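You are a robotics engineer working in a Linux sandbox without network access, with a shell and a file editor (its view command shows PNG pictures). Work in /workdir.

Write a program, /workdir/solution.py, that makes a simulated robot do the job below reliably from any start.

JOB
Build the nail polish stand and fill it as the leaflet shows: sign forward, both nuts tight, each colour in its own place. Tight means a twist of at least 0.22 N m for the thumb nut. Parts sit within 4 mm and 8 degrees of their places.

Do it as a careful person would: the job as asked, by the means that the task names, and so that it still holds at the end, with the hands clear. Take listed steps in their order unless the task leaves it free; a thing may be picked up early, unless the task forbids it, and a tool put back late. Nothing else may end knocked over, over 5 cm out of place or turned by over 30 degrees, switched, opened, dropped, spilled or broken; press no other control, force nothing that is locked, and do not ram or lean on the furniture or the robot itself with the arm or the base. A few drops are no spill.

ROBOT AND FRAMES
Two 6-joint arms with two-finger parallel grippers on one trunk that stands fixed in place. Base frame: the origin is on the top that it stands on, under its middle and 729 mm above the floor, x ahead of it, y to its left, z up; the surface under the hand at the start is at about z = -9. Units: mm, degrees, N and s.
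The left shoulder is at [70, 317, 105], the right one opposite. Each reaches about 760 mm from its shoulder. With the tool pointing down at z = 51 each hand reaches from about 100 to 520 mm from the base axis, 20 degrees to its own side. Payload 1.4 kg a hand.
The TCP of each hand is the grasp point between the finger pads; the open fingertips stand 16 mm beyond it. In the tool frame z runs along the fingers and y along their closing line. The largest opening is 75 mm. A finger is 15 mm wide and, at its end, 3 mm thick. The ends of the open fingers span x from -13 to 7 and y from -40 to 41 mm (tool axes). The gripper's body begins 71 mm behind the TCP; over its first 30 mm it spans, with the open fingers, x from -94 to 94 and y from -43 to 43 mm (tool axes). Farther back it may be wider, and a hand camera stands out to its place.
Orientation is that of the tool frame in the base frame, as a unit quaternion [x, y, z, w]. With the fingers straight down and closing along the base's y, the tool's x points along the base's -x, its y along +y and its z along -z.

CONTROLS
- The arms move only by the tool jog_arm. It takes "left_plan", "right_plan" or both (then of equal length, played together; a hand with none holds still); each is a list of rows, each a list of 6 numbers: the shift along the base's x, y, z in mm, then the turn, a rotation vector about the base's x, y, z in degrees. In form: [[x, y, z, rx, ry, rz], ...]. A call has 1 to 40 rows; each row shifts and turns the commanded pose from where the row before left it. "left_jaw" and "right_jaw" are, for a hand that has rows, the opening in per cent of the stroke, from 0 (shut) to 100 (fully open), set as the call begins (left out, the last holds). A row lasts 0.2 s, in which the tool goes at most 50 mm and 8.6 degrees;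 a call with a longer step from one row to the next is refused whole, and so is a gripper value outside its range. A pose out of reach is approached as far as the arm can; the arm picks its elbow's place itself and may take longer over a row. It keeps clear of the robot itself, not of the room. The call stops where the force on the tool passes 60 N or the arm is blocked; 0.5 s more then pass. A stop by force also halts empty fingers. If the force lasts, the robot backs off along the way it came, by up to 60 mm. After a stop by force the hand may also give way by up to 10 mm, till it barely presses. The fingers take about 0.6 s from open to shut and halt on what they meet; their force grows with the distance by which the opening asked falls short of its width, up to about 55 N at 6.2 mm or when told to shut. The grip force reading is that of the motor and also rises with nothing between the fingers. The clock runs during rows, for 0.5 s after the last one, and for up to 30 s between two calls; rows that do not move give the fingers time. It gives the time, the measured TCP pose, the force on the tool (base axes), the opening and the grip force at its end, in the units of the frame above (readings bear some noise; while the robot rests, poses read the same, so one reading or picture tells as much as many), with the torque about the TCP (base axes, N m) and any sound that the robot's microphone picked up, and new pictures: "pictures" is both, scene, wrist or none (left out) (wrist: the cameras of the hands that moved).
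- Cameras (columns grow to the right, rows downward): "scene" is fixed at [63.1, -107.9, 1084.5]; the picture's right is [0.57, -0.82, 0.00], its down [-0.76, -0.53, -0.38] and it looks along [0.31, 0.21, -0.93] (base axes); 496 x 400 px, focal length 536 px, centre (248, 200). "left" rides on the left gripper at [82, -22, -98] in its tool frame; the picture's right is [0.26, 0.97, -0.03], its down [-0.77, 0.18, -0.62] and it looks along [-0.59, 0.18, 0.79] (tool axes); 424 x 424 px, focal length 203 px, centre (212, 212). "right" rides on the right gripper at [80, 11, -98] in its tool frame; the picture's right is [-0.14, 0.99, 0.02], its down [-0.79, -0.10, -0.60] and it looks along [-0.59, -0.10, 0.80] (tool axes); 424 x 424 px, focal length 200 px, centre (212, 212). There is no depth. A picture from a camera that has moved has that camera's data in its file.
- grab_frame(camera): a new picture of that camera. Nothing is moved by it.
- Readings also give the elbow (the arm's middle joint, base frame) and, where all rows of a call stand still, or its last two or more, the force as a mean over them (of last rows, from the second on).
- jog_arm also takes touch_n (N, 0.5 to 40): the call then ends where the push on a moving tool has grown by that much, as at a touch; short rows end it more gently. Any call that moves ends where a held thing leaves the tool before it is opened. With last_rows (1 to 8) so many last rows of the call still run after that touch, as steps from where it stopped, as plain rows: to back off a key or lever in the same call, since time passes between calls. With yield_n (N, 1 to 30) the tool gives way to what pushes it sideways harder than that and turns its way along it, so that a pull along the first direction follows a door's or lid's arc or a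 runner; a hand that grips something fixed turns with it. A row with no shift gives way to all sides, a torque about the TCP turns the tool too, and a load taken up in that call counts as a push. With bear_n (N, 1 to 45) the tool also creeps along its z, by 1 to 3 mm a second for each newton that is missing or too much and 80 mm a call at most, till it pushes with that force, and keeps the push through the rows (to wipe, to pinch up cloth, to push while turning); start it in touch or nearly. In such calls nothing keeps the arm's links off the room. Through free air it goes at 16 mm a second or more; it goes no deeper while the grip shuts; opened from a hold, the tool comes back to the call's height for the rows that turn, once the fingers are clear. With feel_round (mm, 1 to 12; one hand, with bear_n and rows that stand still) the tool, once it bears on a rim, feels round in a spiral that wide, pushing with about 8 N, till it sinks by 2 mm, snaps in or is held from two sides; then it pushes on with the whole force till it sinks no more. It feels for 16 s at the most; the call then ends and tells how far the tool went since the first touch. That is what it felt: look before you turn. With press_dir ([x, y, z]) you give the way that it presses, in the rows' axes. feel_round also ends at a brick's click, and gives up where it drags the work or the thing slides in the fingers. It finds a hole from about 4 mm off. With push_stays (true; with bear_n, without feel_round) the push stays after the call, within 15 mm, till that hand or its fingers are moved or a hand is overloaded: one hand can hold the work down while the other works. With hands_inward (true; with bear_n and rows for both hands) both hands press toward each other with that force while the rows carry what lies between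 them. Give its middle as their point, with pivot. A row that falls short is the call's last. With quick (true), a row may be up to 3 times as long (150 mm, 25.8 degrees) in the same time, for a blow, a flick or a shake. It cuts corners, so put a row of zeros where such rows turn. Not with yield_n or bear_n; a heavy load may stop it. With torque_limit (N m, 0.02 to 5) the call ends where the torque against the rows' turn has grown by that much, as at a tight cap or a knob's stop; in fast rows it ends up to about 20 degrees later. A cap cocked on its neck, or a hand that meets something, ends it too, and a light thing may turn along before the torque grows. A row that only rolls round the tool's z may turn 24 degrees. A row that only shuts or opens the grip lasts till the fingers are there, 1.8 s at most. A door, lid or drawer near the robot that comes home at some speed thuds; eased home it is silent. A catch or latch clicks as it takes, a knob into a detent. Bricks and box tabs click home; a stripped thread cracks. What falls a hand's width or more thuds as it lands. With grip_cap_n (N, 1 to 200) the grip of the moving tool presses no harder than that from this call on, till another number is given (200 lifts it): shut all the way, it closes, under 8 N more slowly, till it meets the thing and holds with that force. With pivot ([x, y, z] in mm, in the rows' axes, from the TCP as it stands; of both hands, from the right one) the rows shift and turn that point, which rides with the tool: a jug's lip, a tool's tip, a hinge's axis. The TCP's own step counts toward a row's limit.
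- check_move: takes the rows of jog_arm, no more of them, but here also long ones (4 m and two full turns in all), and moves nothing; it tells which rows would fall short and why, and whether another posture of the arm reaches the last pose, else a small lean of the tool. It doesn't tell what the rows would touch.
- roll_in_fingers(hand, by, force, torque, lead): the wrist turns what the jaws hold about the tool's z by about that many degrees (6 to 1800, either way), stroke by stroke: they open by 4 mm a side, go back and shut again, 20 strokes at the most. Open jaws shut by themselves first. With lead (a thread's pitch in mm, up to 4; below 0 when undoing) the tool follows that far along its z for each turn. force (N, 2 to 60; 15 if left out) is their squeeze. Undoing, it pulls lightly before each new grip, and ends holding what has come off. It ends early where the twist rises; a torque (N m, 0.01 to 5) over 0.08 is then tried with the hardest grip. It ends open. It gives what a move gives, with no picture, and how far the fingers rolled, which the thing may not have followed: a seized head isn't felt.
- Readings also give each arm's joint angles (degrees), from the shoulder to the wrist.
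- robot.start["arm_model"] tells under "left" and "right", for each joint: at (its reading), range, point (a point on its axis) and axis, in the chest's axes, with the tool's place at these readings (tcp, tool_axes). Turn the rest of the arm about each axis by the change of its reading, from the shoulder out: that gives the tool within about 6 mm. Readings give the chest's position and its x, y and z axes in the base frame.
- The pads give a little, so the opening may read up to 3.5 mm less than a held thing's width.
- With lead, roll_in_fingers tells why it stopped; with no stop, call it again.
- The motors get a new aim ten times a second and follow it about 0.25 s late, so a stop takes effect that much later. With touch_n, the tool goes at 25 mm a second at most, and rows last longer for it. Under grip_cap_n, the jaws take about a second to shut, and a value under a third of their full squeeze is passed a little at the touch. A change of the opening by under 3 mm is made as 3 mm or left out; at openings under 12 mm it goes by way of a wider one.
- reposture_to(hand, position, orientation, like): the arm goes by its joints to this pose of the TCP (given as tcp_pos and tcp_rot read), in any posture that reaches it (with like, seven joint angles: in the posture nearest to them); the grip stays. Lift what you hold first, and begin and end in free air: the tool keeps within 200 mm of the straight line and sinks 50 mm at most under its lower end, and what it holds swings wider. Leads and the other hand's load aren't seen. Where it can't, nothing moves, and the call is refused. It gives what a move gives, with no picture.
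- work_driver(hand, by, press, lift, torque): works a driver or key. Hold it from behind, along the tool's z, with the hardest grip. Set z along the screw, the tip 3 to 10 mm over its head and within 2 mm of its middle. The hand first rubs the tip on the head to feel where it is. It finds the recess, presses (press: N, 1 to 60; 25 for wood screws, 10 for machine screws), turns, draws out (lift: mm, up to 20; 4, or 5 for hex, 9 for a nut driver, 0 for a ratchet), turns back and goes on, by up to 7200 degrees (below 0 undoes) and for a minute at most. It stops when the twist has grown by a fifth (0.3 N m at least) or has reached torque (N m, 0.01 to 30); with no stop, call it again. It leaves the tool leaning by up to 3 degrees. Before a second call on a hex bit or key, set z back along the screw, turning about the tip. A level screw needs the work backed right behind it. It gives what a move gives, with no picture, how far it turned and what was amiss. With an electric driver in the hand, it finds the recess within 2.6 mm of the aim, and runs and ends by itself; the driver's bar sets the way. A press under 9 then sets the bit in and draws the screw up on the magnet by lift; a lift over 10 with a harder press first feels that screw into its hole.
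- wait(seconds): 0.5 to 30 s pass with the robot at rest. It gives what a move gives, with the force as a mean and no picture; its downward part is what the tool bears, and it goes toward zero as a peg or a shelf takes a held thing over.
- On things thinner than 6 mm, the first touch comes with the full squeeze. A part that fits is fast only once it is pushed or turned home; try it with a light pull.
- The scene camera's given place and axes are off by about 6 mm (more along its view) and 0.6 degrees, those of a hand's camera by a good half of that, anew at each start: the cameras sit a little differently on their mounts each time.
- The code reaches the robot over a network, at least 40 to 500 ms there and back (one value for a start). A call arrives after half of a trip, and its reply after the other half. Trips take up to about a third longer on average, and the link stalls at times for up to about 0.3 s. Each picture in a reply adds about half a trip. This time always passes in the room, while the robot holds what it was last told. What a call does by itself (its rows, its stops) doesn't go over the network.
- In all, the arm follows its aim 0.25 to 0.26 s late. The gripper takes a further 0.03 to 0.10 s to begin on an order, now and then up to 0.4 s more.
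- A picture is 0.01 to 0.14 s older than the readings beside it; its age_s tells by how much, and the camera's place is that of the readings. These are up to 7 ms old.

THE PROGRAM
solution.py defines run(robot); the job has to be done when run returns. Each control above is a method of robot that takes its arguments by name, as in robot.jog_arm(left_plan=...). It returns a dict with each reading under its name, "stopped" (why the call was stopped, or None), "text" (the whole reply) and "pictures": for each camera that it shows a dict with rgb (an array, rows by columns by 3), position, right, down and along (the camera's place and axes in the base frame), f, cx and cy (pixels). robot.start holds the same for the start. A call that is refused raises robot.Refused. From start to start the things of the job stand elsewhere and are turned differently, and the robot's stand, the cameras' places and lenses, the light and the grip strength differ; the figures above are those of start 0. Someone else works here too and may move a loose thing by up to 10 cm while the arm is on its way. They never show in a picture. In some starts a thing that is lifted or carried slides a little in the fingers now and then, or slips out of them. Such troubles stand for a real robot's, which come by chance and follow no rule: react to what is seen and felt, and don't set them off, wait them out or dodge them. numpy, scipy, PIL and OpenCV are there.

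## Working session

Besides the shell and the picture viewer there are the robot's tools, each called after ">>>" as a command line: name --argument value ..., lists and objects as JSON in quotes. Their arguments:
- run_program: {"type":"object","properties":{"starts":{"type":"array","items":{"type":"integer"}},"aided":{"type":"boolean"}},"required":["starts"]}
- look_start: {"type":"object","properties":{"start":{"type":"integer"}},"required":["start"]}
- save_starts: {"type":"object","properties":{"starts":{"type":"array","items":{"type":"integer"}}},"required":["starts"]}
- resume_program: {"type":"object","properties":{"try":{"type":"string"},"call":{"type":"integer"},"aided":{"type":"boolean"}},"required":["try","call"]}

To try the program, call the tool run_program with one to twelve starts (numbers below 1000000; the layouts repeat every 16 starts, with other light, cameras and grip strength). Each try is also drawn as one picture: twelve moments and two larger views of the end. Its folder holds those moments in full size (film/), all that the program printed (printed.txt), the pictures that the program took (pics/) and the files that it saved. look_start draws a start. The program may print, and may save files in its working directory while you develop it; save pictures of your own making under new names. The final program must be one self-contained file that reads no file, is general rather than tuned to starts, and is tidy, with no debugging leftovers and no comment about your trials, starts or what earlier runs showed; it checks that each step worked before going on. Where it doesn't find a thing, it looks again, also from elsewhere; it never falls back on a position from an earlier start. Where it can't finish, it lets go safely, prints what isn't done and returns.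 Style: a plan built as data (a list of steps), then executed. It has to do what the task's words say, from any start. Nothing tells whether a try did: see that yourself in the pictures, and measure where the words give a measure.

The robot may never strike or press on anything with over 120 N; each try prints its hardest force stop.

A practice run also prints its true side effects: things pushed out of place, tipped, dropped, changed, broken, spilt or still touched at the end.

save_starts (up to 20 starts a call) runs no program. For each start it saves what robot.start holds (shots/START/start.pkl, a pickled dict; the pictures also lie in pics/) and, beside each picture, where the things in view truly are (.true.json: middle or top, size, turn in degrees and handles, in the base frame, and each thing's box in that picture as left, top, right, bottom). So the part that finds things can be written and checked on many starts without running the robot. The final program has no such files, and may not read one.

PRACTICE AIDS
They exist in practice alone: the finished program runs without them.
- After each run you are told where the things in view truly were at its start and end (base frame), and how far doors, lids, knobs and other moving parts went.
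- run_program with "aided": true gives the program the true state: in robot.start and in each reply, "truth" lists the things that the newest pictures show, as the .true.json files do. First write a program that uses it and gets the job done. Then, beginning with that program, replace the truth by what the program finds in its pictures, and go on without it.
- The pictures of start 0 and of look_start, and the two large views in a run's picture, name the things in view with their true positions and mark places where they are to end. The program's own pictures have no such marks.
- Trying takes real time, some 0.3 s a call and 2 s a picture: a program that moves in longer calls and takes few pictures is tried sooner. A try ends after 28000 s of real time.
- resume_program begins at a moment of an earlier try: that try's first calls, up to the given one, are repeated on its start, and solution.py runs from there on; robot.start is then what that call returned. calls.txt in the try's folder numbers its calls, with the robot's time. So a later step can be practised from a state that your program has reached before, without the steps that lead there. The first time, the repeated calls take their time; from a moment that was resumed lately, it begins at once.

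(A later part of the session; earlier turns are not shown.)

```bash
cd /workdir && wc -l src/*.py dev/*.py && cat dev/mk.sh
```

```text
   262 src/arms.py
   232 src/calib.py
   105 src/edges.py
   153 src/estimate.py
   108 src/find.py
    91 src/grasps.py
   141 src/hand.py
   102 src/kin.py
    81 src/parts.py
   110 src/scene.py
   116 src/shape.py
    30 dev/cal0.py
    11 dev/d1.py
    34 dev/d2.py
    18 dev/d3.py
    40 dev/ex1.py
    32 dev/ex2.py
    16 dev/ex3.py
    16 dev/ex4.py
    14 dev/ex5.py
    21 dev/ex6.py
    23 dev/ex_base.py
    33 dev/fitk.py
    10 dev/g1.py
    11 dev/g2.py
    39 dev/g3.py
    46 dev/geo.py
    52 dev/geo2.py
     8 dev/geo3.py
    17 dev/lib.py
    10 dev/m1.py
     4 dev/m2.py
    36 dev/m3.py
     8 dev/m4.py
    12 dev/m5.py
     7 dev/m6.py
    13 dev/m7.py
     4 dev/m8.py
    21 dev/m9.py
    24 dev/pshapes.py
    82 dev/sfm.py
    47 dev/u.py
  2240 total
cd /workdir; (for f in kin calib shape edges estimate hand parts arms; do cat src/$f.py; done; cat dev/$1) > solution.py
```

```bash
cd /workdir && cat src/kin.py src/calib.py
```

```text
import collections
import functools
import math
import time

import cv2
import numpy as np
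from scipy import linalg, ndimage, optimize, sparse, spatial
from scipy.spatial.transform import Rotation

# ---------------------------------------------------------------- poses

EX, EY, EZ = np.eye(3)


def rot(vector):
    """Rotation matrix of a rotation vector given in degrees."""
    return cv2.Rodrigues(np.radians(np.asarray(vector, float)))[0]


def rotvec(matrix):
    """Rotation vector, in degrees, of a rotation matrix or a pose."""
    return Rotation.from_matrix(matrix[:3, :3]).as_rotvec(degrees=True)


def pose(position=(0, 0, 0), rotation=None):
    result = np.eye(4)
    result[:3, 3] = position
    if rotation is not None:
        result[:3, :3] = rotation
    return result


def inv(T):
    return pose(-T[:3, :3].T @ T[:3, 3], T[:3, :3].T)


def apply(T, points):
    return np.asarray(points, float) @ T[:3, :3].T + T[:3, 3]


def shifted(T, shift):
    return pose(T[:3, 3] + shift, T[:3, :3])


def unit(vector):
    return np.asarray(vector, float) / max(np.linalg.norm(vector), 1e-12)


def wrap(angle, period=360.0):
    return (angle + period / 2) % period - period / 2


def yaw_of(T):
    return math.degrees(math.atan2(T[1, 0] - T[0, 1], T[0, 0] + T[1, 1]))


def hand_turn(yaw, lean=0.0, roll=0.0):
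    """Tool axes: fingers down, leaning away from the camera by lean, then turned by yaw."""
    return rot(EZ * yaw) @ rot(EX * roll) @ rot(-EY * lean) @ np.diag([-1.0, 1.0, -1.0])


# ---------------------------------------------------------------- arm kinematics

ARM_FOOT = {"left": np.array([60.0, 300.0, 105.0]), "right": np.array([60.0, -300.0, 105.0])}
JOINT_SIGN = {"left": np.array([-1, 1, 1, 1, 1, 1.0]), "right": np.array([1, 1, 1, 1, -1, -1.0])}
JOINT_ZERO = np.array([0, 0, 90, 90, 90, 0.0])
JOINT_LOW = np.array([-148, -88, -88, -178, -88, -118.0])
JOINT_HIGH = np.array([148, 118, 85, -2, 88, 118.0])
JOINT_AXES = (EZ, EY, EY, EY, EX, EZ)
LINKS = np.array([[20, 0, 0], [0, 0, 264], [245, 0, 60], [0, 0, -74], [0, 0, 0], [-44, 0, -166.3]])


def chain(side, q):
    """Poses of the six links, each at its joint, and of the tool."""
    T, frames = pose(ARM_FOOT[side]), []
    for angle, axis, link in zip(q, JOINT_AXES, LINKS):
        T = T @ pose(rotation=rot(axis * angle))
        frames.append(T)
        T = T @ pose(link)
    return frames + [T @ pose(rotation=hand_turn(0))]


def joints_for(side, T):
    """Joint angles for a tool pose, and how much farther the arm could stretch."""
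    R = T[:3, :3] @ np.diag([-1.0, 1.0, -1.0])
    wrist = T[:3, 3] - R @ LINKS[5] - ARM_FOOT[side]
    swing = math.atan2(wrist[1], wrist[0])
    M = rot(-EZ * math.degrees(swing)) @ R
    pitch = math.atan2(M[0, 2], M[2, 2])
    q5 = math.asin(max(-1.0, min(1.0, -M[1, 2])))
    q6 = math.atan2(M[1, 0], M[1, 1])
    out = math.hypot(wrist[0], wrist[1]) + 74 * math.sin(pitch) - 20
    up = wrist[2] + 74 * math.cos(pitch)
    upper, fore, span = 264.0, math.hypot(245, 60), math.hypot(out, up)
    spare = upper + fore - 6 - span
    span = max(30.0, min(span, upper + fore - 0.01))
    q2 = math.atan2(out, up) - math.acos((upper ** 2 + span ** 2 - fore ** 2) / (2 * upper * span))
    bend = math.acos((span ** 2 - upper ** 2 - fore ** 2) / (2 * upper * fore))
    q3 = bend - math.atan2(245, 60)
    q = np.degrees([swing, q2, q3, pitch - q2 - q3, q5, q6])
    return q, spare


# ---------------------------------------------------------------- where the hands truly are

SIDES = ("left", "right")
OTHER = {"left": "right", "right": "left"}
LINK_MASSES = ((1, (0, 0, 130), 1.47), (2, (120, 0, 55), 0.98), (3, (55, 0, -60), 0.47),
               (4, (0, 0, -35), 0.4), (5, (0, 0, -90), 0.6))
SLACK_SIGMA = np.array([0.6, 0.6, 0.6, 0.15, 0.15, 0.15])


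def cross(a, b):
    a, b = np.asarray(a, float), np.asarray(b, float)
    return a[..., [1, 2, 0]] * b[..., [2, 0, 1]] - a[..., [2, 0, 1]] * b[..., [1, 2, 0]]


def nudged(T, step):
    """A pose shifted and turned about its own origin."""
    return pose(T[:3, 3] + step[:3], rot(step[3:]) @ T[:3, :3])


def difference(A, B):
    """The step that takes pose B to pose A."""
    return np.r_[A[:3, 3] - B[:3, 3], rotvec(A[:3, :3] @ B[:3, :3].T)]


def twists(centre, axes=np.eye(3)):
    """Twists about the base origin (columns) of shifts along the axes and turns about centre."""
    J = np.zeros((6, 6))
    J[:3, :3] = axes
    J[3:, 3:] = np.radians(axes)
    J[:3, 3:] = cross(centre, J[3:, 3:].T).T
    return J


def read_pose(reply, side):
    return pose(reply[side + "_tcp_pos"], Rotation.from_quat(reply[side + "_tcp_rot"]).as_matrix())


def camera_pose(picture):
    U, _, V = np.linalg.svd(np.array([picture["right"], picture["down"], picture["along"]], float).T)
    return pose(picture["position"], U @ V)


class Calibration:
    """An arm's errors: joint zeros, sag and play under its own weight, its foot and its camera's mount."""

    SIGMA = np.array([1.0, 1.0, 1.0, 2.5, 2.5, 2.5, 0.03, 0.04, 0.15, 0.25, 0.12, 0.12, 0.12, 0.08,
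                      10, 10, 10, 0.3, 0.3, 0.1, 3, 3, 3, 0.25, 0.25, 0.25])

    def __init__(self, side, start):
        self.side = side
        self.joint = np.r_[np.zeros(6), 0.055, 0.06, 0.38, 0.45, 0.15, 0.15, 0.15, 0.07]
        self.foot = pose(ARM_FOOT[side])
        self.mount = inv(read_pose(start, side)) @ camera_pose(start["pictures"][side])
        self.slack = np.zeros(6)

    def step(self, change):
        self.joint = self.joint + change[:14]
        self.foot = nudged(self.foot, change[14:20])
        self.mount = nudged(self.mount, change[20:])

    def _terms(self, q):
        frames = chain(self.side, q)
        points = np.array([F[:3, 3] for F in frames[:6]])
        axes = np.array([F[:3, :3] @ axis for F, axis in zip(frames, JOINT_AXES)])
        torque = np.zeros(6)
        for link, centre, mass in LINK_MASSES:
            lever = apply(frames[link], centre) - points[:link + 1]
            torque[:link + 1] += (cross(lever, -0.00981 * mass * EZ) * axes[:link + 1]).sum(1)
        basis = np.hstack([np.eye(6), np.diag(torque)[:, 1:5], np.diag(np.tanh(torque / 0.1))[:, 1:5]])
        return basis, np.radians(np.vstack([cross(points, axes).T, axes.T]))

    def tool(self, q, slack=None):
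        """The true tool pose at these joint readings, and its twists by the joint and foot terms."""
        basis, screws = self._terms(q)
        T = self.foot @ pose(-ARM_FOOT[self.side]) @ chain(self.side, q + basis @ self.joint)[-1]
        return nudged(T, self.slack if slack is None else slack), np.hstack([screws @ basis, twists(self.foot[:3, 3])])

    def frames(self, q):
        """The true poses of the links and of the tool."""
        true = q + self._terms(q)[0] @ self.joint
        return self.foot @ pose(-ARM_FOOT[self.side]) @ np.array(chain(self.side, true))

    def roughly_for(self, T):
        """About the joint readings at which the tool has this pose, and their margin to the limits."""
        true, spare = joints_for(self.side, pose(ARM_FOOT[self.side]) @ inv(self.foot) @ T)
        q = true - self.joint[:6]
        return q, min(spare, (q - JOINT_LOW).min(), (JOINT_HIGH - q).min())

    def readings_for(self, T):
        """The joint readings at which the tool truly has this pose."""
        q = self.roughly_for(nudged(T, -self.slack))[0]
        return q + self.joint[:6] - self._terms(q)[0] @ self.joint

    def torques(self, q, point, force):
        """The joint torques (N mm) that make the tool push with a force at a point."""
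        return np.degrees(self._terms(q)[1]).T @ np.r_[force, cross(point, force)]


class Shot:
    """A hand camera's picture with the readings of both arms."""

    def __init__(self, reply, side, calibrations):
        picture = reply["pictures"][side]
        self.side, self.calibrations = side, calibrations
        self.rgb = np.ascontiguousarray(picture["rgb"], np.uint8)
        self.f = float(picture["f"])
        self.centre = np.array([picture["cx"], picture["cy"]]) - 0.5
        self.q = {s: joints_for(s, read_pose(reply, s))[0] for s in SIDES}
        self.width = {s: reply[s + "_width"] for s in SIDES}
        self.slack = {s: calibrations[s].slack for s in SIDES}
        self.maps = {}
        self.refresh()

    def refresh(self, sides=SIDES):
        self.tool = getattr(self, "tool", {})
        self.tool.update({s: self.calibrations[s].tool(self.q[s], self.slack[s]) for s in sides})
        self.camera = self.tool[self.side][0] @ self.calibrations[self.side].mount

    def project(self, points):
        local = (np.asarray(points, float) - self.camera[:3, 3]) @ self.camera[:3, :3]
        return local[..., :2] / np.maximum(local[..., 2:], 1e-3) * self.f + self.centre

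    def rays(self, pixels):
        flat = (np.asarray(pixels, float) - self.centre) / self.f
        return np.concatenate([flat, np.ones_like(flat[..., :1])], -1) @ self.camera[:3, :3].T

    def inside(self, pixels, border=3):
        return ((pixels >= border) & (pixels <= np.array(self.rgb.shape[1::-1]) - 1 - border)).all(-1)


def feature_tracks(shots, features, tolerance):
    """Rows (shot, track, x, y) of picture features that several shots show."""
    parent = {}

    def root(key):
        while parent.setdefault(key, key) != key:
            key = parent[key]
        return key

    rays = [shot.rays(pixels) for shot, (pixels, _) in zip(shots, features)]
    rays = [(r / np.linalg.norm(r, axis=1, keepdims=True)).astype(np.float32) for r in rays]
    flat = [(pixels - shot.centre) / shot.f for shot, (pixels, _) in zip(shots, features)]
    for i, a in enumerate(shots):
        for j, b in enumerate(shots[:i]):
            if a.camera[:3, 2] @ b.camera[:3, 2] < 0.1 or min(len(flat[i]), len(flat[j])) < 10:
                continue
            normal = cross(unit(a.camera[:3, 3] - b.camera[:3, 3]), rays[i]).astype(np.float32)
            alike = (features[i][1] @ features[j][1].T) * (np.abs(normal @ rays[j].T) < tolerance)
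            own, other, best = np.arange(len(alike)), alike.argmax(1), alike.max(1)
            mutual = alike.argmax(0)[other] == own
            alike[own, other] = 0
            own = own[mutual & (best > 0.9) & (1 - best < 0.6 * (1 - alike.max(1)))]
            if tolerance > 0.05:
                if len(own) < 14:
                    continue
                matrix, kept = cv2.findEssentialMat(flat[i][own], flat[j][other[own]], np.eye(3),
                                                    cv2.USAC_MAGSAC, 0.99, 0.004)
                if matrix is None or kept.sum() < 12:
                    continue
                own = own[kept[:, 0] > 0]
            for k in own:
                parent[root((i, k))] = root((j, other[k]))
    groups = {}
    for key in list(parent):
        groups.setdefault(root(key), []).append(key)
    groups = [g for g in groups.values() if len({i for i, _ in g}) == len(g)]
    return np.array([(i, n, *flat[i][k]) for n, g in enumerate(groups) for i, k in g]).reshape(-1, 4)


class Bundle:
    """Feature tracks as evidence on the poses of the cameras that saw them."""

    def __init__(self, shots, tracks):
        self.shots = shots
        self.shot, self.point, self.seen = tracks[:, 0].astype(int), tracks[:, 1].astype(int), tracks[:, 2:]
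        first = np.unique(self.point, return_index=True)[1]
        self.anchor = self.shot[first][self.point]
        self.place = np.c_[self.seen[first], np.full(len(first), 0.3)]
        self.f = np.array([s.f for s in shots])[self.shot]
        self.error = np.zeros(len(tracks))

    def _linearise(self):
        cameras = np.array([s.camera for s in self.shots])
        R, B = cameras[self.shot, :3, :3], cameras[self.anchor, :3, :3]
        offset = (cameras[self.anchor, :3, 3] - cameras[self.shot, :3, 3]) / 300
        place = self.place[self.point]
        ray = np.einsum("nij,nj->ni", B[:, :, :2], place[:, :2]) + B[:, :, 2] + offset * place[:, 2:]
        local = np.einsum("nji,nj->ni", R, ray)
        depth = np.maximum(local[:, 2:], 0.05)
        miss = (local[:, :2] / depth - self.seen) * self.f[:, None]
        D = R.transpose(0, 2, 1)[:, :2] - (local[:, :2] / depth)[:, :, None] * R[:, None, :, 2]
        D = D * (self.f / depth[:, 0])[:, None, None]
        by_point = D @ np.concatenate([B[:, :, :2], offset[:, :, None]], 2)
        nearness = place[:, 2:] / 300
        by_camera = np.concatenate([-D * nearness[:, None],
                                    cross(D, (ray + cameras[self.shot, :3, 3] * nearness)[:, None])], 2)
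        return miss, by_point, by_camera

    def equations(self, scale):
        """Normal equations in the cameras' twists, with the points solved for and taken out."""
        count, views = len(self.place), len(self.shots)

        def total(index, size, terms):
            out = np.zeros((size,) + terms.shape[1:])
            np.add.at(out, index, terms)
            return out

        for reach in (30, 3, 1):
            miss, by_point, by_camera = self._linearise()
            self.error = np.linalg.norm(miss, axis=1)
            weight = (1 / (1 + (self.error / scale / reach) ** 2) / (1.5 * scale))[:, None, None] ** 2
            point_t = weight * by_point.transpose(0, 2, 1)
            inverse = np.linalg.inv(total(self.point, count, point_t @ by_point) + 0.1 * np.eye(3))
            slope = total(self.point, count, point_t @ miss[:, :, None])
            self.place -= (inverse @ slope)[:, :, 0]
        camera_t = weight * by_camera.transpose(0, 2, 1)
        mixed = np.zeros((views, count, 6, 3))
        mixed[self.shot, self.point] = camera_t @ by_point
        reduced = (mixed @ inverse).transpose(0, 2, 1, 3).reshape(views * 6, -1)
        H = linalg.block_diag(*total(self.shot, views, camera_t @ by_camera))
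        g = total(self.shot, views, camera_t @ miss[:, :, None]).ravel()
        return H - reduced @ mixed.transpose(0, 2, 1, 3).reshape(views * 6, -1).T, g - reduced @ slope.ravel()

    def points(self):
        """The well-fitting tracked points that are near."""
        first = np.unique(self.point, return_index=True)[1]
        good = (np.bincount(self.point, self.error < 0.7) >= 3) & (self.place[:, 2] > 0.3)
        cameras = np.array([s.camera for s in self.shots])[self.anchor[first][good]]
        local = np.c_[self.place[good, :2], np.ones(good.sum())] * 300 / self.place[good, 2:]
        return np.einsum("nij,nj->ni", cameras[:, :3, :3], local) + cameras[:, :3, 3]
```

```bash
cd /workdir && cat src/shape.py src/edges.py src/estimate.py
```

```text
# ---------------------------------------------------------------- shapes

class Shape:
    """A rigid thing: solids for collisions and hiding, and edges to be found in pictures.

    An edge sample holds its point, its tangent, the normals and widths of the two faces
    that meet there, and the length of edge that it stands for.
    """

    def __init__(self, colour):
        self.colour = colour
        self.solids = np.zeros((0, 7))
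        self.edges = np.zeros((0, 15))
        self.flanks = np.zeros((0, 5))

    def solid(self, low, high, is_round=False):
        low, high = np.array(low, float), np.array(high, float)
        self.solids = np.vstack([self.solids, np.r_[(low + high) / 2, np.abs(high - low) / 2, is_round]])
        low, high = (self.solids[:, :3] - self.solids[:, 3:6]).min(0), (self.solids[:, :3] + self.solids[:, 3:6]).max(0)
        self.centre, self.half, self.radius = (low + high) / 2, (high - low) / 2, np.linalg.norm(high - low) / 2
        return self

    def line(self, a, b, first, second, widths=(50, 50), step=2.5):
        a, b = np.array(a, float), np.array(b, float)
        length = np.linalg.norm(b - a)
        count = max(1, int((length - 1) / (step if length < 60 else 1.6 * step)))
        along = (np.arange(count) + 1) / (count + 1)
        rest = np.r_[unit(b - a), first, second, widths, length / (count + 1)]
        self.edges = np.vstack([self.edges, np.c_[a + along[:, None] * (b - a), np.tile(rest, (count, 1))]])

    def outline(self, corners, normal, depth, face=50, hole=False, step=2.5):
        """The rim of a flat face, its corners counterclockwise about normal."""
        corners = np.array(corners, float)
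        for a, b in zip(corners, np.roll(corners, -1, 0)):
            wall = unit(cross(b - a, normal)) * (-1 if hole else 1)
            self.line(a, b, normal, wall if depth else normal, (face, depth or face), step)

    def rectangle(self, x, y, half_x, half_y, z, depth, **options):
        signs = ((-1, -1), (1, -1), (1, 1), (-1, 1))
        self.outline([(x + i * half_x, y + j * half_y, z) for i, j in signs], EZ, depth, **options)

    def prism(self, corners, normal, depth, face=50, step=2.5):
        """All edges of a flat face drawn out backwards by depth."""
        corners = np.array(corners, float)
        self.outline(corners, normal, depth, face, step=step)
        self.outline(corners[::-1] - depth * normal, -normal, depth, face, step=step)
        for a, b, c in zip(np.roll(corners, 1, 0), corners, np.roll(corners, -1, 0)):
            if cross(b - a, c - b) @ normal > 0:
                self.line(b, b - depth * normal, unit(cross(b - a, normal)), unit(cross(c - b, normal)),
                          (np.linalg.norm(b - a), np.linalg.norm(c - b)), step)

    def box(self, low, high, face=None, step=2.5):
        (x0, y0, z0), (x1, y1, z1) = low, high
        self.prism([(x0, y0, z1), (x1, y0, z1), (x1, y1, z1), (x0, y1, z1)], EZ, z1 - z0,
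                   face or min(x1 - x0, y1 - y0), step)
        return self.solid(low, high)

    def ring(self, centre, radius, normal, depth, hole=False):
        count = int(max(12, radius * 2.4))
        for angle in np.arange(count) * 2 * math.pi / count:
            out = np.array([math.cos(angle), math.sin(angle), 0])
            self.edges = np.vstack([self.edges, np.r_[centre + radius * out, cross(EZ, out), normal,
                                                      -out if hole else out, 2 * radius, depth, 6.3 * radius / count]])

    def flank(self, x, y, low, high):
        """The outline of an upright round wall between two (radius, z) pairs."""
        count = max(2, int((high[1] - low[1]) / 2))
        for t in (np.arange(count) + 0.5) / count:
            radius, z = np.array(low) * (1 - t) + np.array(high) * t
            self.flanks = np.vstack([self.flanks, (x, y, z, radius, (high[1] - low[1]) / count)])

    def post(self, x, y, radius, z0, z1):
        return self.solid((x - radius, y - radius, z0), (x + radius, y + radius, z1), True)

    def balls(self):
        """Balls (x, y, z, radius) that stand for the shape."""
        return np.vstack([self.edges[::2, :4] * (1, 1, 1, 0), self.flanks[::2, :4] * (1, 1, 1, 0.5)])

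    def edges_from(self, eye):
        """All edge samples for an eye given in the shape's frame."""
        rows = [self.edges]
        toward = (eye - self.flanks[:, :3]) * (1, 1, 0)
        distance = np.maximum(np.linalg.norm(toward, axis=1, keepdims=True), 1e-6)
        toward, radius = toward / distance, self.flanks[:, 3:4]
        near = np.minimum(radius / distance, 1)
        for way in (-1, 1):
            out = near * toward + way * np.sqrt(1 - near ** 2) * cross(EZ, toward)
            ones = np.ones_like(radius)
            rows.append(np.hstack([self.flanks[:, :3] + radius * out, ones * EZ, out + toward / 2, out - toward / 2,
                                   ones * (50, 50), self.flanks[:, 4:]])[near[:, 0] < 0.7])
        return np.vstack(rows)

    def hides(self, eye, points, shrink=0.25):
        """Whether a solid lies between the eye and each point, all in the shape's frame."""
        start = (eye - self.solids[:, :3])[:, None]
        half = self.solids[:, None, 3:6] - shrink
        ray = (points - eye + 1e-9)[None]
        near, far = -start / ray - half / np.abs(ray), -start / ray + half / np.abs(ray)
        for k in np.flatnonzero(self.solids[:, 6]):
            square = (ray[0, :, :2] ** 2).sum(1)
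            middle = -(ray[0, :, :2] @ start[k, 0, :2]) / square
            room = middle ** 2 - (start[k, 0, :2] @ start[k, 0, :2] - half[k, 0, 0] ** 2) / square
            room = np.sign(room) * np.sqrt(np.abs(room))
            near[k, :, :2], far[k, :, :2] = (middle - room)[:, None], (middle + room)[:, None]
        return (np.maximum(near.max(2), 0) < np.minimum(far.min(2), 1)).any(0)

    def distance(self, points):
        """Signed distance from each point, given in the shape's frame."""
        offset = np.abs(points[None] - self.solids[:, None, :3])
        for k in np.flatnonzero(self.solids[:, 6]):
            offset[k, :, 0], offset[k, :, 1] = np.hypot(offset[k, :, 0], offset[k, :, 1]), -99
        offset -= self.solids[:, None, 3:6]
        outside = np.maximum(offset, 0)
        return (np.sqrt(np.einsum("kni,kni->kn", outside, outside)) + np.minimum(offset.max(2), 0)).min(0)


# ---------------------------------------------------------------- edges in pictures

def sample(image, pixels):
    """Image values at any array of pixel positions."""
    flat = np.ascontiguousarray(pixels, np.float32).reshape(-1, 2)
    padded = np.resize(flat, (-(-max(len(flat), 1) // 512), 512, 2))
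    values = cv2.remap(image, padded, None, cv2.INTER_LINEAR, borderMode=cv2.BORDER_REPLICATE)
    return values.reshape((-1,) + image.shape[2:])[:len(flat)].reshape(np.shape(pixels)[:-1] + image.shape[2:])


def hidden(eye, points, things, shrink=0.25):
    """Whether any of the (shape, pose) pairs stands between the eye and each point."""
    result = np.zeros(len(points), bool)
    ray = points - eye
    square = (ray ** 2).sum(1)
    for shape, T in things:
        toward = apply(T, shape.centre) - eye
        along = np.clip(ray @ toward / square, 0, 1)
        close = ~result & (((along[:, None] * ray - toward) ** 2).sum(1) < (shape.radius - shrink) ** 2)
        if close.any():
            back = inv(T)
            result[close] = shape.hides(apply(back, eye), apply(back, points[close]), shrink)
    return result


class EdgeMatch:
    """The places in one shot where a shape's visible edges may lie.

    With a colour map only the outline is sought, where that map falls off; without one,
    every edge is sought where the picture changes.
    """

    def __init__(self, shot, shape, T, others, reach, colour_map=None, free=None, border=3):
        self.shot = shot
        eye = apply(inv(T), shot.camera[:3, 3])
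        edges = shape.edges_from(eye)
        view = eye - edges[:, :3]
        distance = np.linalg.norm(view, axis=1, keepdims=True)
        facing = np.einsum("nki,ni->nk", edges[:, 6:12].reshape(-1, 2, 3), view / distance)
        breadth = facing * edges[:, 12:14] * shot.f / distance
        is_outline = facing.min(1) <= 0
        keep = np.where(is_outline, breadth.max(1) > 1.5, (breadth.min(1) > 2.2) & (colour_map is None))
        points = apply(T, edges[:, :3])
        pixels = shot.project(points)
        keep &= shot.inside(pixels, border)
        if free is not None:
            keep[keep] = sample(free, pixels[keep]) > 0.9
        keep[keep] = ~hidden(shot.camera[:3, 3], points[keep], [(shape, T)])
        keep[keep] = ~hidden(shot.camera[:3, 3], points[keep], others)
        edges, points, pixels, is_outline = edges[keep], points[keep], pixels[keep], is_outline[keep]
        along = shot.project(points + edges[:, 3:6] @ T[:3, :3].T * 0.1) - pixels
        stretch = np.linalg.norm(along, axis=1, keepdims=True) + 1e-9
        along = along / stretch
        normal = along[:, ::-1] * (1, -1)
        outward = shot.project(points + (edges[:, 6:9] + edges[:, 9:12]) @ T[:3, :3].T * 0.1) - pixels
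        normal *= np.where((normal * outward).sum(1) < 0, -1, 1)[:, None]
        self.points, self.pixels, self.normal, self.is_outline = edges[:, :3], pixels, normal, is_outline
        self.weight = np.minimum(1.0, edges[:, 14] * stretch[:, 0] / 0.3)
        self.miss = np.full(len(edges), 99.0)
        if len(edges) and reach:
            self._search(along, reach, colour_map, free)

    def _search(self, along, reach, colour_map, free):
        step = 0.5 if colour_map is None else 1.0
        offsets = np.arange(-reach - 2 * step, reach + 2.1 * step, step)
        track = self.pixels[:, None] + offsets[:, None] * self.normal[:, None]
        spots = track + np.array([-1.0, 0, 1.0])[:, None, None, None] * along[:, None]
        if colour_map is None:
            profile = sample(self.shot.rgb, spots).astype(np.float32).mean(0)
            strength = np.linalg.norm(profile[:, 2:] - profile[:, :-2], axis=2) / 30
        else:
            profile = sample(colour_map, spots).mean(0)
            strength = (profile[:, :-2] - profile[:, 2:]) * 2
        left, middle, right = strength[:, :-2], strength[:, 1:-1], strength[:, 2:]
        peak = np.where((middle > left) & (middle >= right) & (middle > 0.2), middle, 0)
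        if free is not None:
            peak = peak * (sample(free, track[:, 2:-2]) > 0.5)
        place = offsets[2:-2] + step * (right - left) / np.maximum(2 * (2 * middle - left - right), 1e-6)
        best = np.argsort(-peak, axis=1)[:, :3]
        self.strength = np.take_along_axis(peak, best, 1)
        self.found = np.where(self.strength > 0, np.take_along_axis(place, best, 1), 999)

    def equations(self, T, scale):
        """Normal equations in the twist of the shape against the camera."""
        camera = self.shot.camera
        points = apply(T, self.points)
        pixels = self.shot.project(points)
        misses = ((pixels - self.pixels) * self.normal).sum(1)[:, None] - self.found
        merit = np.sqrt(self.strength) / (1 + (misses / scale / 2) ** 2)
        pick = np.arange(len(points)), merit.argmax(1)
        self.miss = misses[pick]
        weight = self.weight * np.minimum(self.strength[pick], 1) / (1 + (self.miss / scale) ** 2) ** 2 / scale ** 2
        depth = (points - camera[:3, 3]) @ camera[:3, 2]
        slope = np.c_[self.normal * self.shot.f, -((pixels - self.shot.centre) * self.normal).sum(1)]
        slope = slope @ camera[:3, :3].T / depth[:, None]
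        J = np.c_[slope, cross(points, slope), self.is_outline, self.normal]
        H, g = J.T @ (weight[:, None] * J), J.T @ (weight * self.miss)
        bias = H[:6, 6:] @ np.linalg.inv(H[6:, 6:] + np.diag(1 / (np.array([0.35, 0.12, 0.12]) * scale) ** 2))
        return H[:6, :6] - bias @ H[6:, :6], g[:6] - bias @ g[6:]

    def support(self, within=0.8):
        """How much visible edge lies where it should, and how much there is."""
        return np.array([self.weight @ (np.abs(self.miss) < within), self.weight.sum()])


# ---------------------------------------------------------------- the estimate of the scene

WIDE = ((24, 8.0, True), (14, 4.0, True), (7, 2.0, True), (3, 1.2, False), (2, 0.7, False))
NEAR = WIDE[2:]
FINE = ((4, 2.0, False),) + WIDE[3:]
ROUGH = ((8, 4.0, False),) + FINE


class Thing:
    """A shape with its pose: in the base frame, or in the tool frame of the hand that holds it."""

    def __init__(self, name, shape, T):
        self.name, self.shape, self.T = name, shape, T
        self.holder = self.index = self.seat = None

    def pose_in(self, shot):
        return self.T if self.holder is None else shot.tool[self.holder][0] @ self.T


class Estimate:
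    """An iterated Kalman filter over both arms' calibrations and the poses of all things."""

    def __init__(self, start):
        self.calibration = {side: Calibration(side, start) for side in SIDES}
        self.offset = {"left": 0, "right": 32}
        self.covariance = np.diag(np.tile(np.r_[Calibration.SIGMA, SLACK_SIGMA], 2) ** 2)
        self.things, self.fixtures = [], []

    def doubt(self, thing, sigma, axes=np.eye(3), about=(0, 0, 0)):
        """Take up a thing, or forget how well it was known; sigma holds along axes, at its point about."""
        if thing.index is None:
            thing.index = len(self.covariance)
            self.covariance = linalg.block_diag(self.covariance, np.eye(6))
        if thing not in self.things:
            self.things.append(thing)
        spread = linalg.block_diag(axes, axes)
        spread[:3, 3:] = cross(thing.T[:3, :3] @ about, np.radians(axes).T).T
        spread = spread * np.asarray(sigma, float)
        own = slice(thing.index, thing.index + 6)
        self.covariance[own] = self.covariance[:, own] = 0
        self.covariance[own, own] = spread @ spread.T

    def arm_moved(self, side, degrees):
        """The error that the calibration leaves changes as an arm moves."""
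        kept = math.exp(-degrees / 25)
        own = slice(self.offset[side] + 26, self.offset[side] + 32)
        self.calibration[side].slack = self.calibration[side].slack * kept
        self.covariance[own] *= kept
        self.covariance[:, own] *= kept
        self.covariance[own, own] += np.diag(SLACK_SIGMA ** 2) * (1 - kept ** 2)

    def match(self, shot, thing, reach, by_colour=False):
        colours = colour_map(shot, thing.shape.colour) if by_colour else None
        return EdgeMatch(shot, thing.shape, thing.pose_in(shot), self.blockers(shot, thing), reach, colours,
                         clear_of_hand(shot))

    def blockers(self, shot, thing=None):
        """The (shape, pose) pairs that may hide a thing in a shot."""
        side = OTHER[shot.side]
        if "arm" not in shot.maps:
            shot.maps["arm"] = arm_solids(self.calibration[side], shot.q[side], shot.width[side])
        others = [(other.shape, other.pose_in(shot)) for other in self.things if other is not thing]
        return others + self.fixtures + shot.maps["arm"]

    def try_fit(self, shots, thing, schedule, sigma=None):
        """Fit one thing with the cameras held as they are; gives its support."""
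        if sigma is None:
            own = slice(thing.index, thing.index + 6)
            firmness = np.linalg.inv(self.covariance[own, own] + np.diag(SLACK_SIGMA ** 2))
        else:
            firmness = np.diag(1 / np.asarray(sigma, float) ** 2)
        first, matches = thing.T, []
        for reach, scale, by_colour in schedule:
            matches = [m for m in (self.match(shot, thing, reach, by_colour) for shot in shots) if len(m.points) > 3]
            for _ in range(3):
                H, g = firmness.copy(), firmness @ difference(thing.T, first)
                for match in matches:
                    J = self._own_twists(thing, match.shot)
                    curve, slope = match.equations(thing.pose_in(match.shot), scale)
                    H, g = H + J.T @ curve @ J, g + J.T @ slope
                thing.T = nudged(thing.T, -np.linalg.solve(H, g))
        return sum((match.support() for match in matches), np.zeros(2))

    @staticmethod
    def _own_twists(thing, shot):
        axes = np.eye(3) if thing.holder is None else shot.tool[thing.holder][0][:3, :3]
        return twists(thing.pose_in(shot)[:3, 3], axes)

    def update(self, shots, things, schedule=FINE, bundle=None, fingers=False):
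        """Improve the whole estimate by what the shots show of the things."""
        known = len(self.covariance)
        slacks = {id(self.calibration[side].slack): (self.offset[side] + 26, self.calibration[side].slack)
                  for side in SIDES}
        for shot in shots:
            for slack in shot.slack.values():
                slacks.setdefault(id(slack), (known + 6 * (len(slacks) - 2), slack))
        past = [slack for index, slack in slacks.values() if index >= known]
        firmness = linalg.block_diag(np.linalg.inv(self.covariance), *[np.diag(SLACK_SIGMA ** -2)] * len(past))
        moved = np.concatenate([np.zeros(known)] + past)

        def of_tool(shot, side):
            J, at, slack_at = np.zeros((6, len(moved))), self.offset[side], slacks[id(shot.slack[side])][0]
            J[:, at:at + 20] = shot.tool[side][1]
            J[:, slack_at:slack_at + 6] = twists(shot.tool[side][0][:3, 3])
            return J

        def of_camera(shot):
            J, at = of_tool(shot, shot.side), self.offset[shot.side] + 20
            J[:, at:at + 6] = twists(shot.camera[:3, 3], shot.tool[shot.side][0][:3, :3])
            return J

        def of_thing(shot, thing):
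            J = np.zeros((6, len(moved))) if thing.holder is None else of_tool(shot, thing.holder)
            if thing.index is not None:
                J[:, thing.index:thing.index + 6] = self._own_twists(thing, shot)
            return J

        for shot in shots:
            shot.refresh()
        for reach, scale, by_colour in schedule:
            pairs = [(thing, self.match(shot, thing, reach, by_colour)) for shot in shots for thing in things]
            if fingers:
                pairs += [(finger, EdgeMatch(shot, finger.shape, finger.pose_in(shot), [], reach,
                                             colour_map(shot, "dark") if by_colour else None))
                          for shot in shots for finger in fingers_in(shot)]
            pairs = [(thing, match) for thing, match in pairs if len(match.points) > 3]
            for _ in range(3):
                H, g = firmness.copy(), firmness @ moved
                if bundle is not None:
                    J = np.vstack([of_camera(shot) for shot in bundle.shots])
                    curve, slope = bundle.equations(scale)
                    H, g = H + J.T @ curve @ J, g + J.T @ slope
                for thing, match in pairs:
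                    J = of_thing(match.shot, thing) - of_camera(match.shot)
                    used = np.flatnonzero(J.any(0))
                    curve, slope = match.equations(thing.pose_in(match.shot), scale)
                    H[np.ix_(used, used)] += J[:, used].T @ curve @ J[:, used]
                    g[used] += J[:, used].T @ slope
                step = -np.linalg.solve(H, g)
                moved += step
                for side, at in self.offset.items():
                    self.calibration[side].step(step[at:at + 26])
                for at, slack in slacks.values():
                    slack += step[at:at + 6]
                for thing in self.things:
                    thing.T = nudged(thing.T, step[thing.index:thing.index + 6])
                for shot in shots:
                    shot.refresh()
        covariance = np.linalg.inv(H)[:known, :known]
        self.covariance = (covariance + covariance.T) / 2
        return {thing: sum((m.support() for t, m in pairs if t is thing), np.zeros(2)) for thing in things}
```

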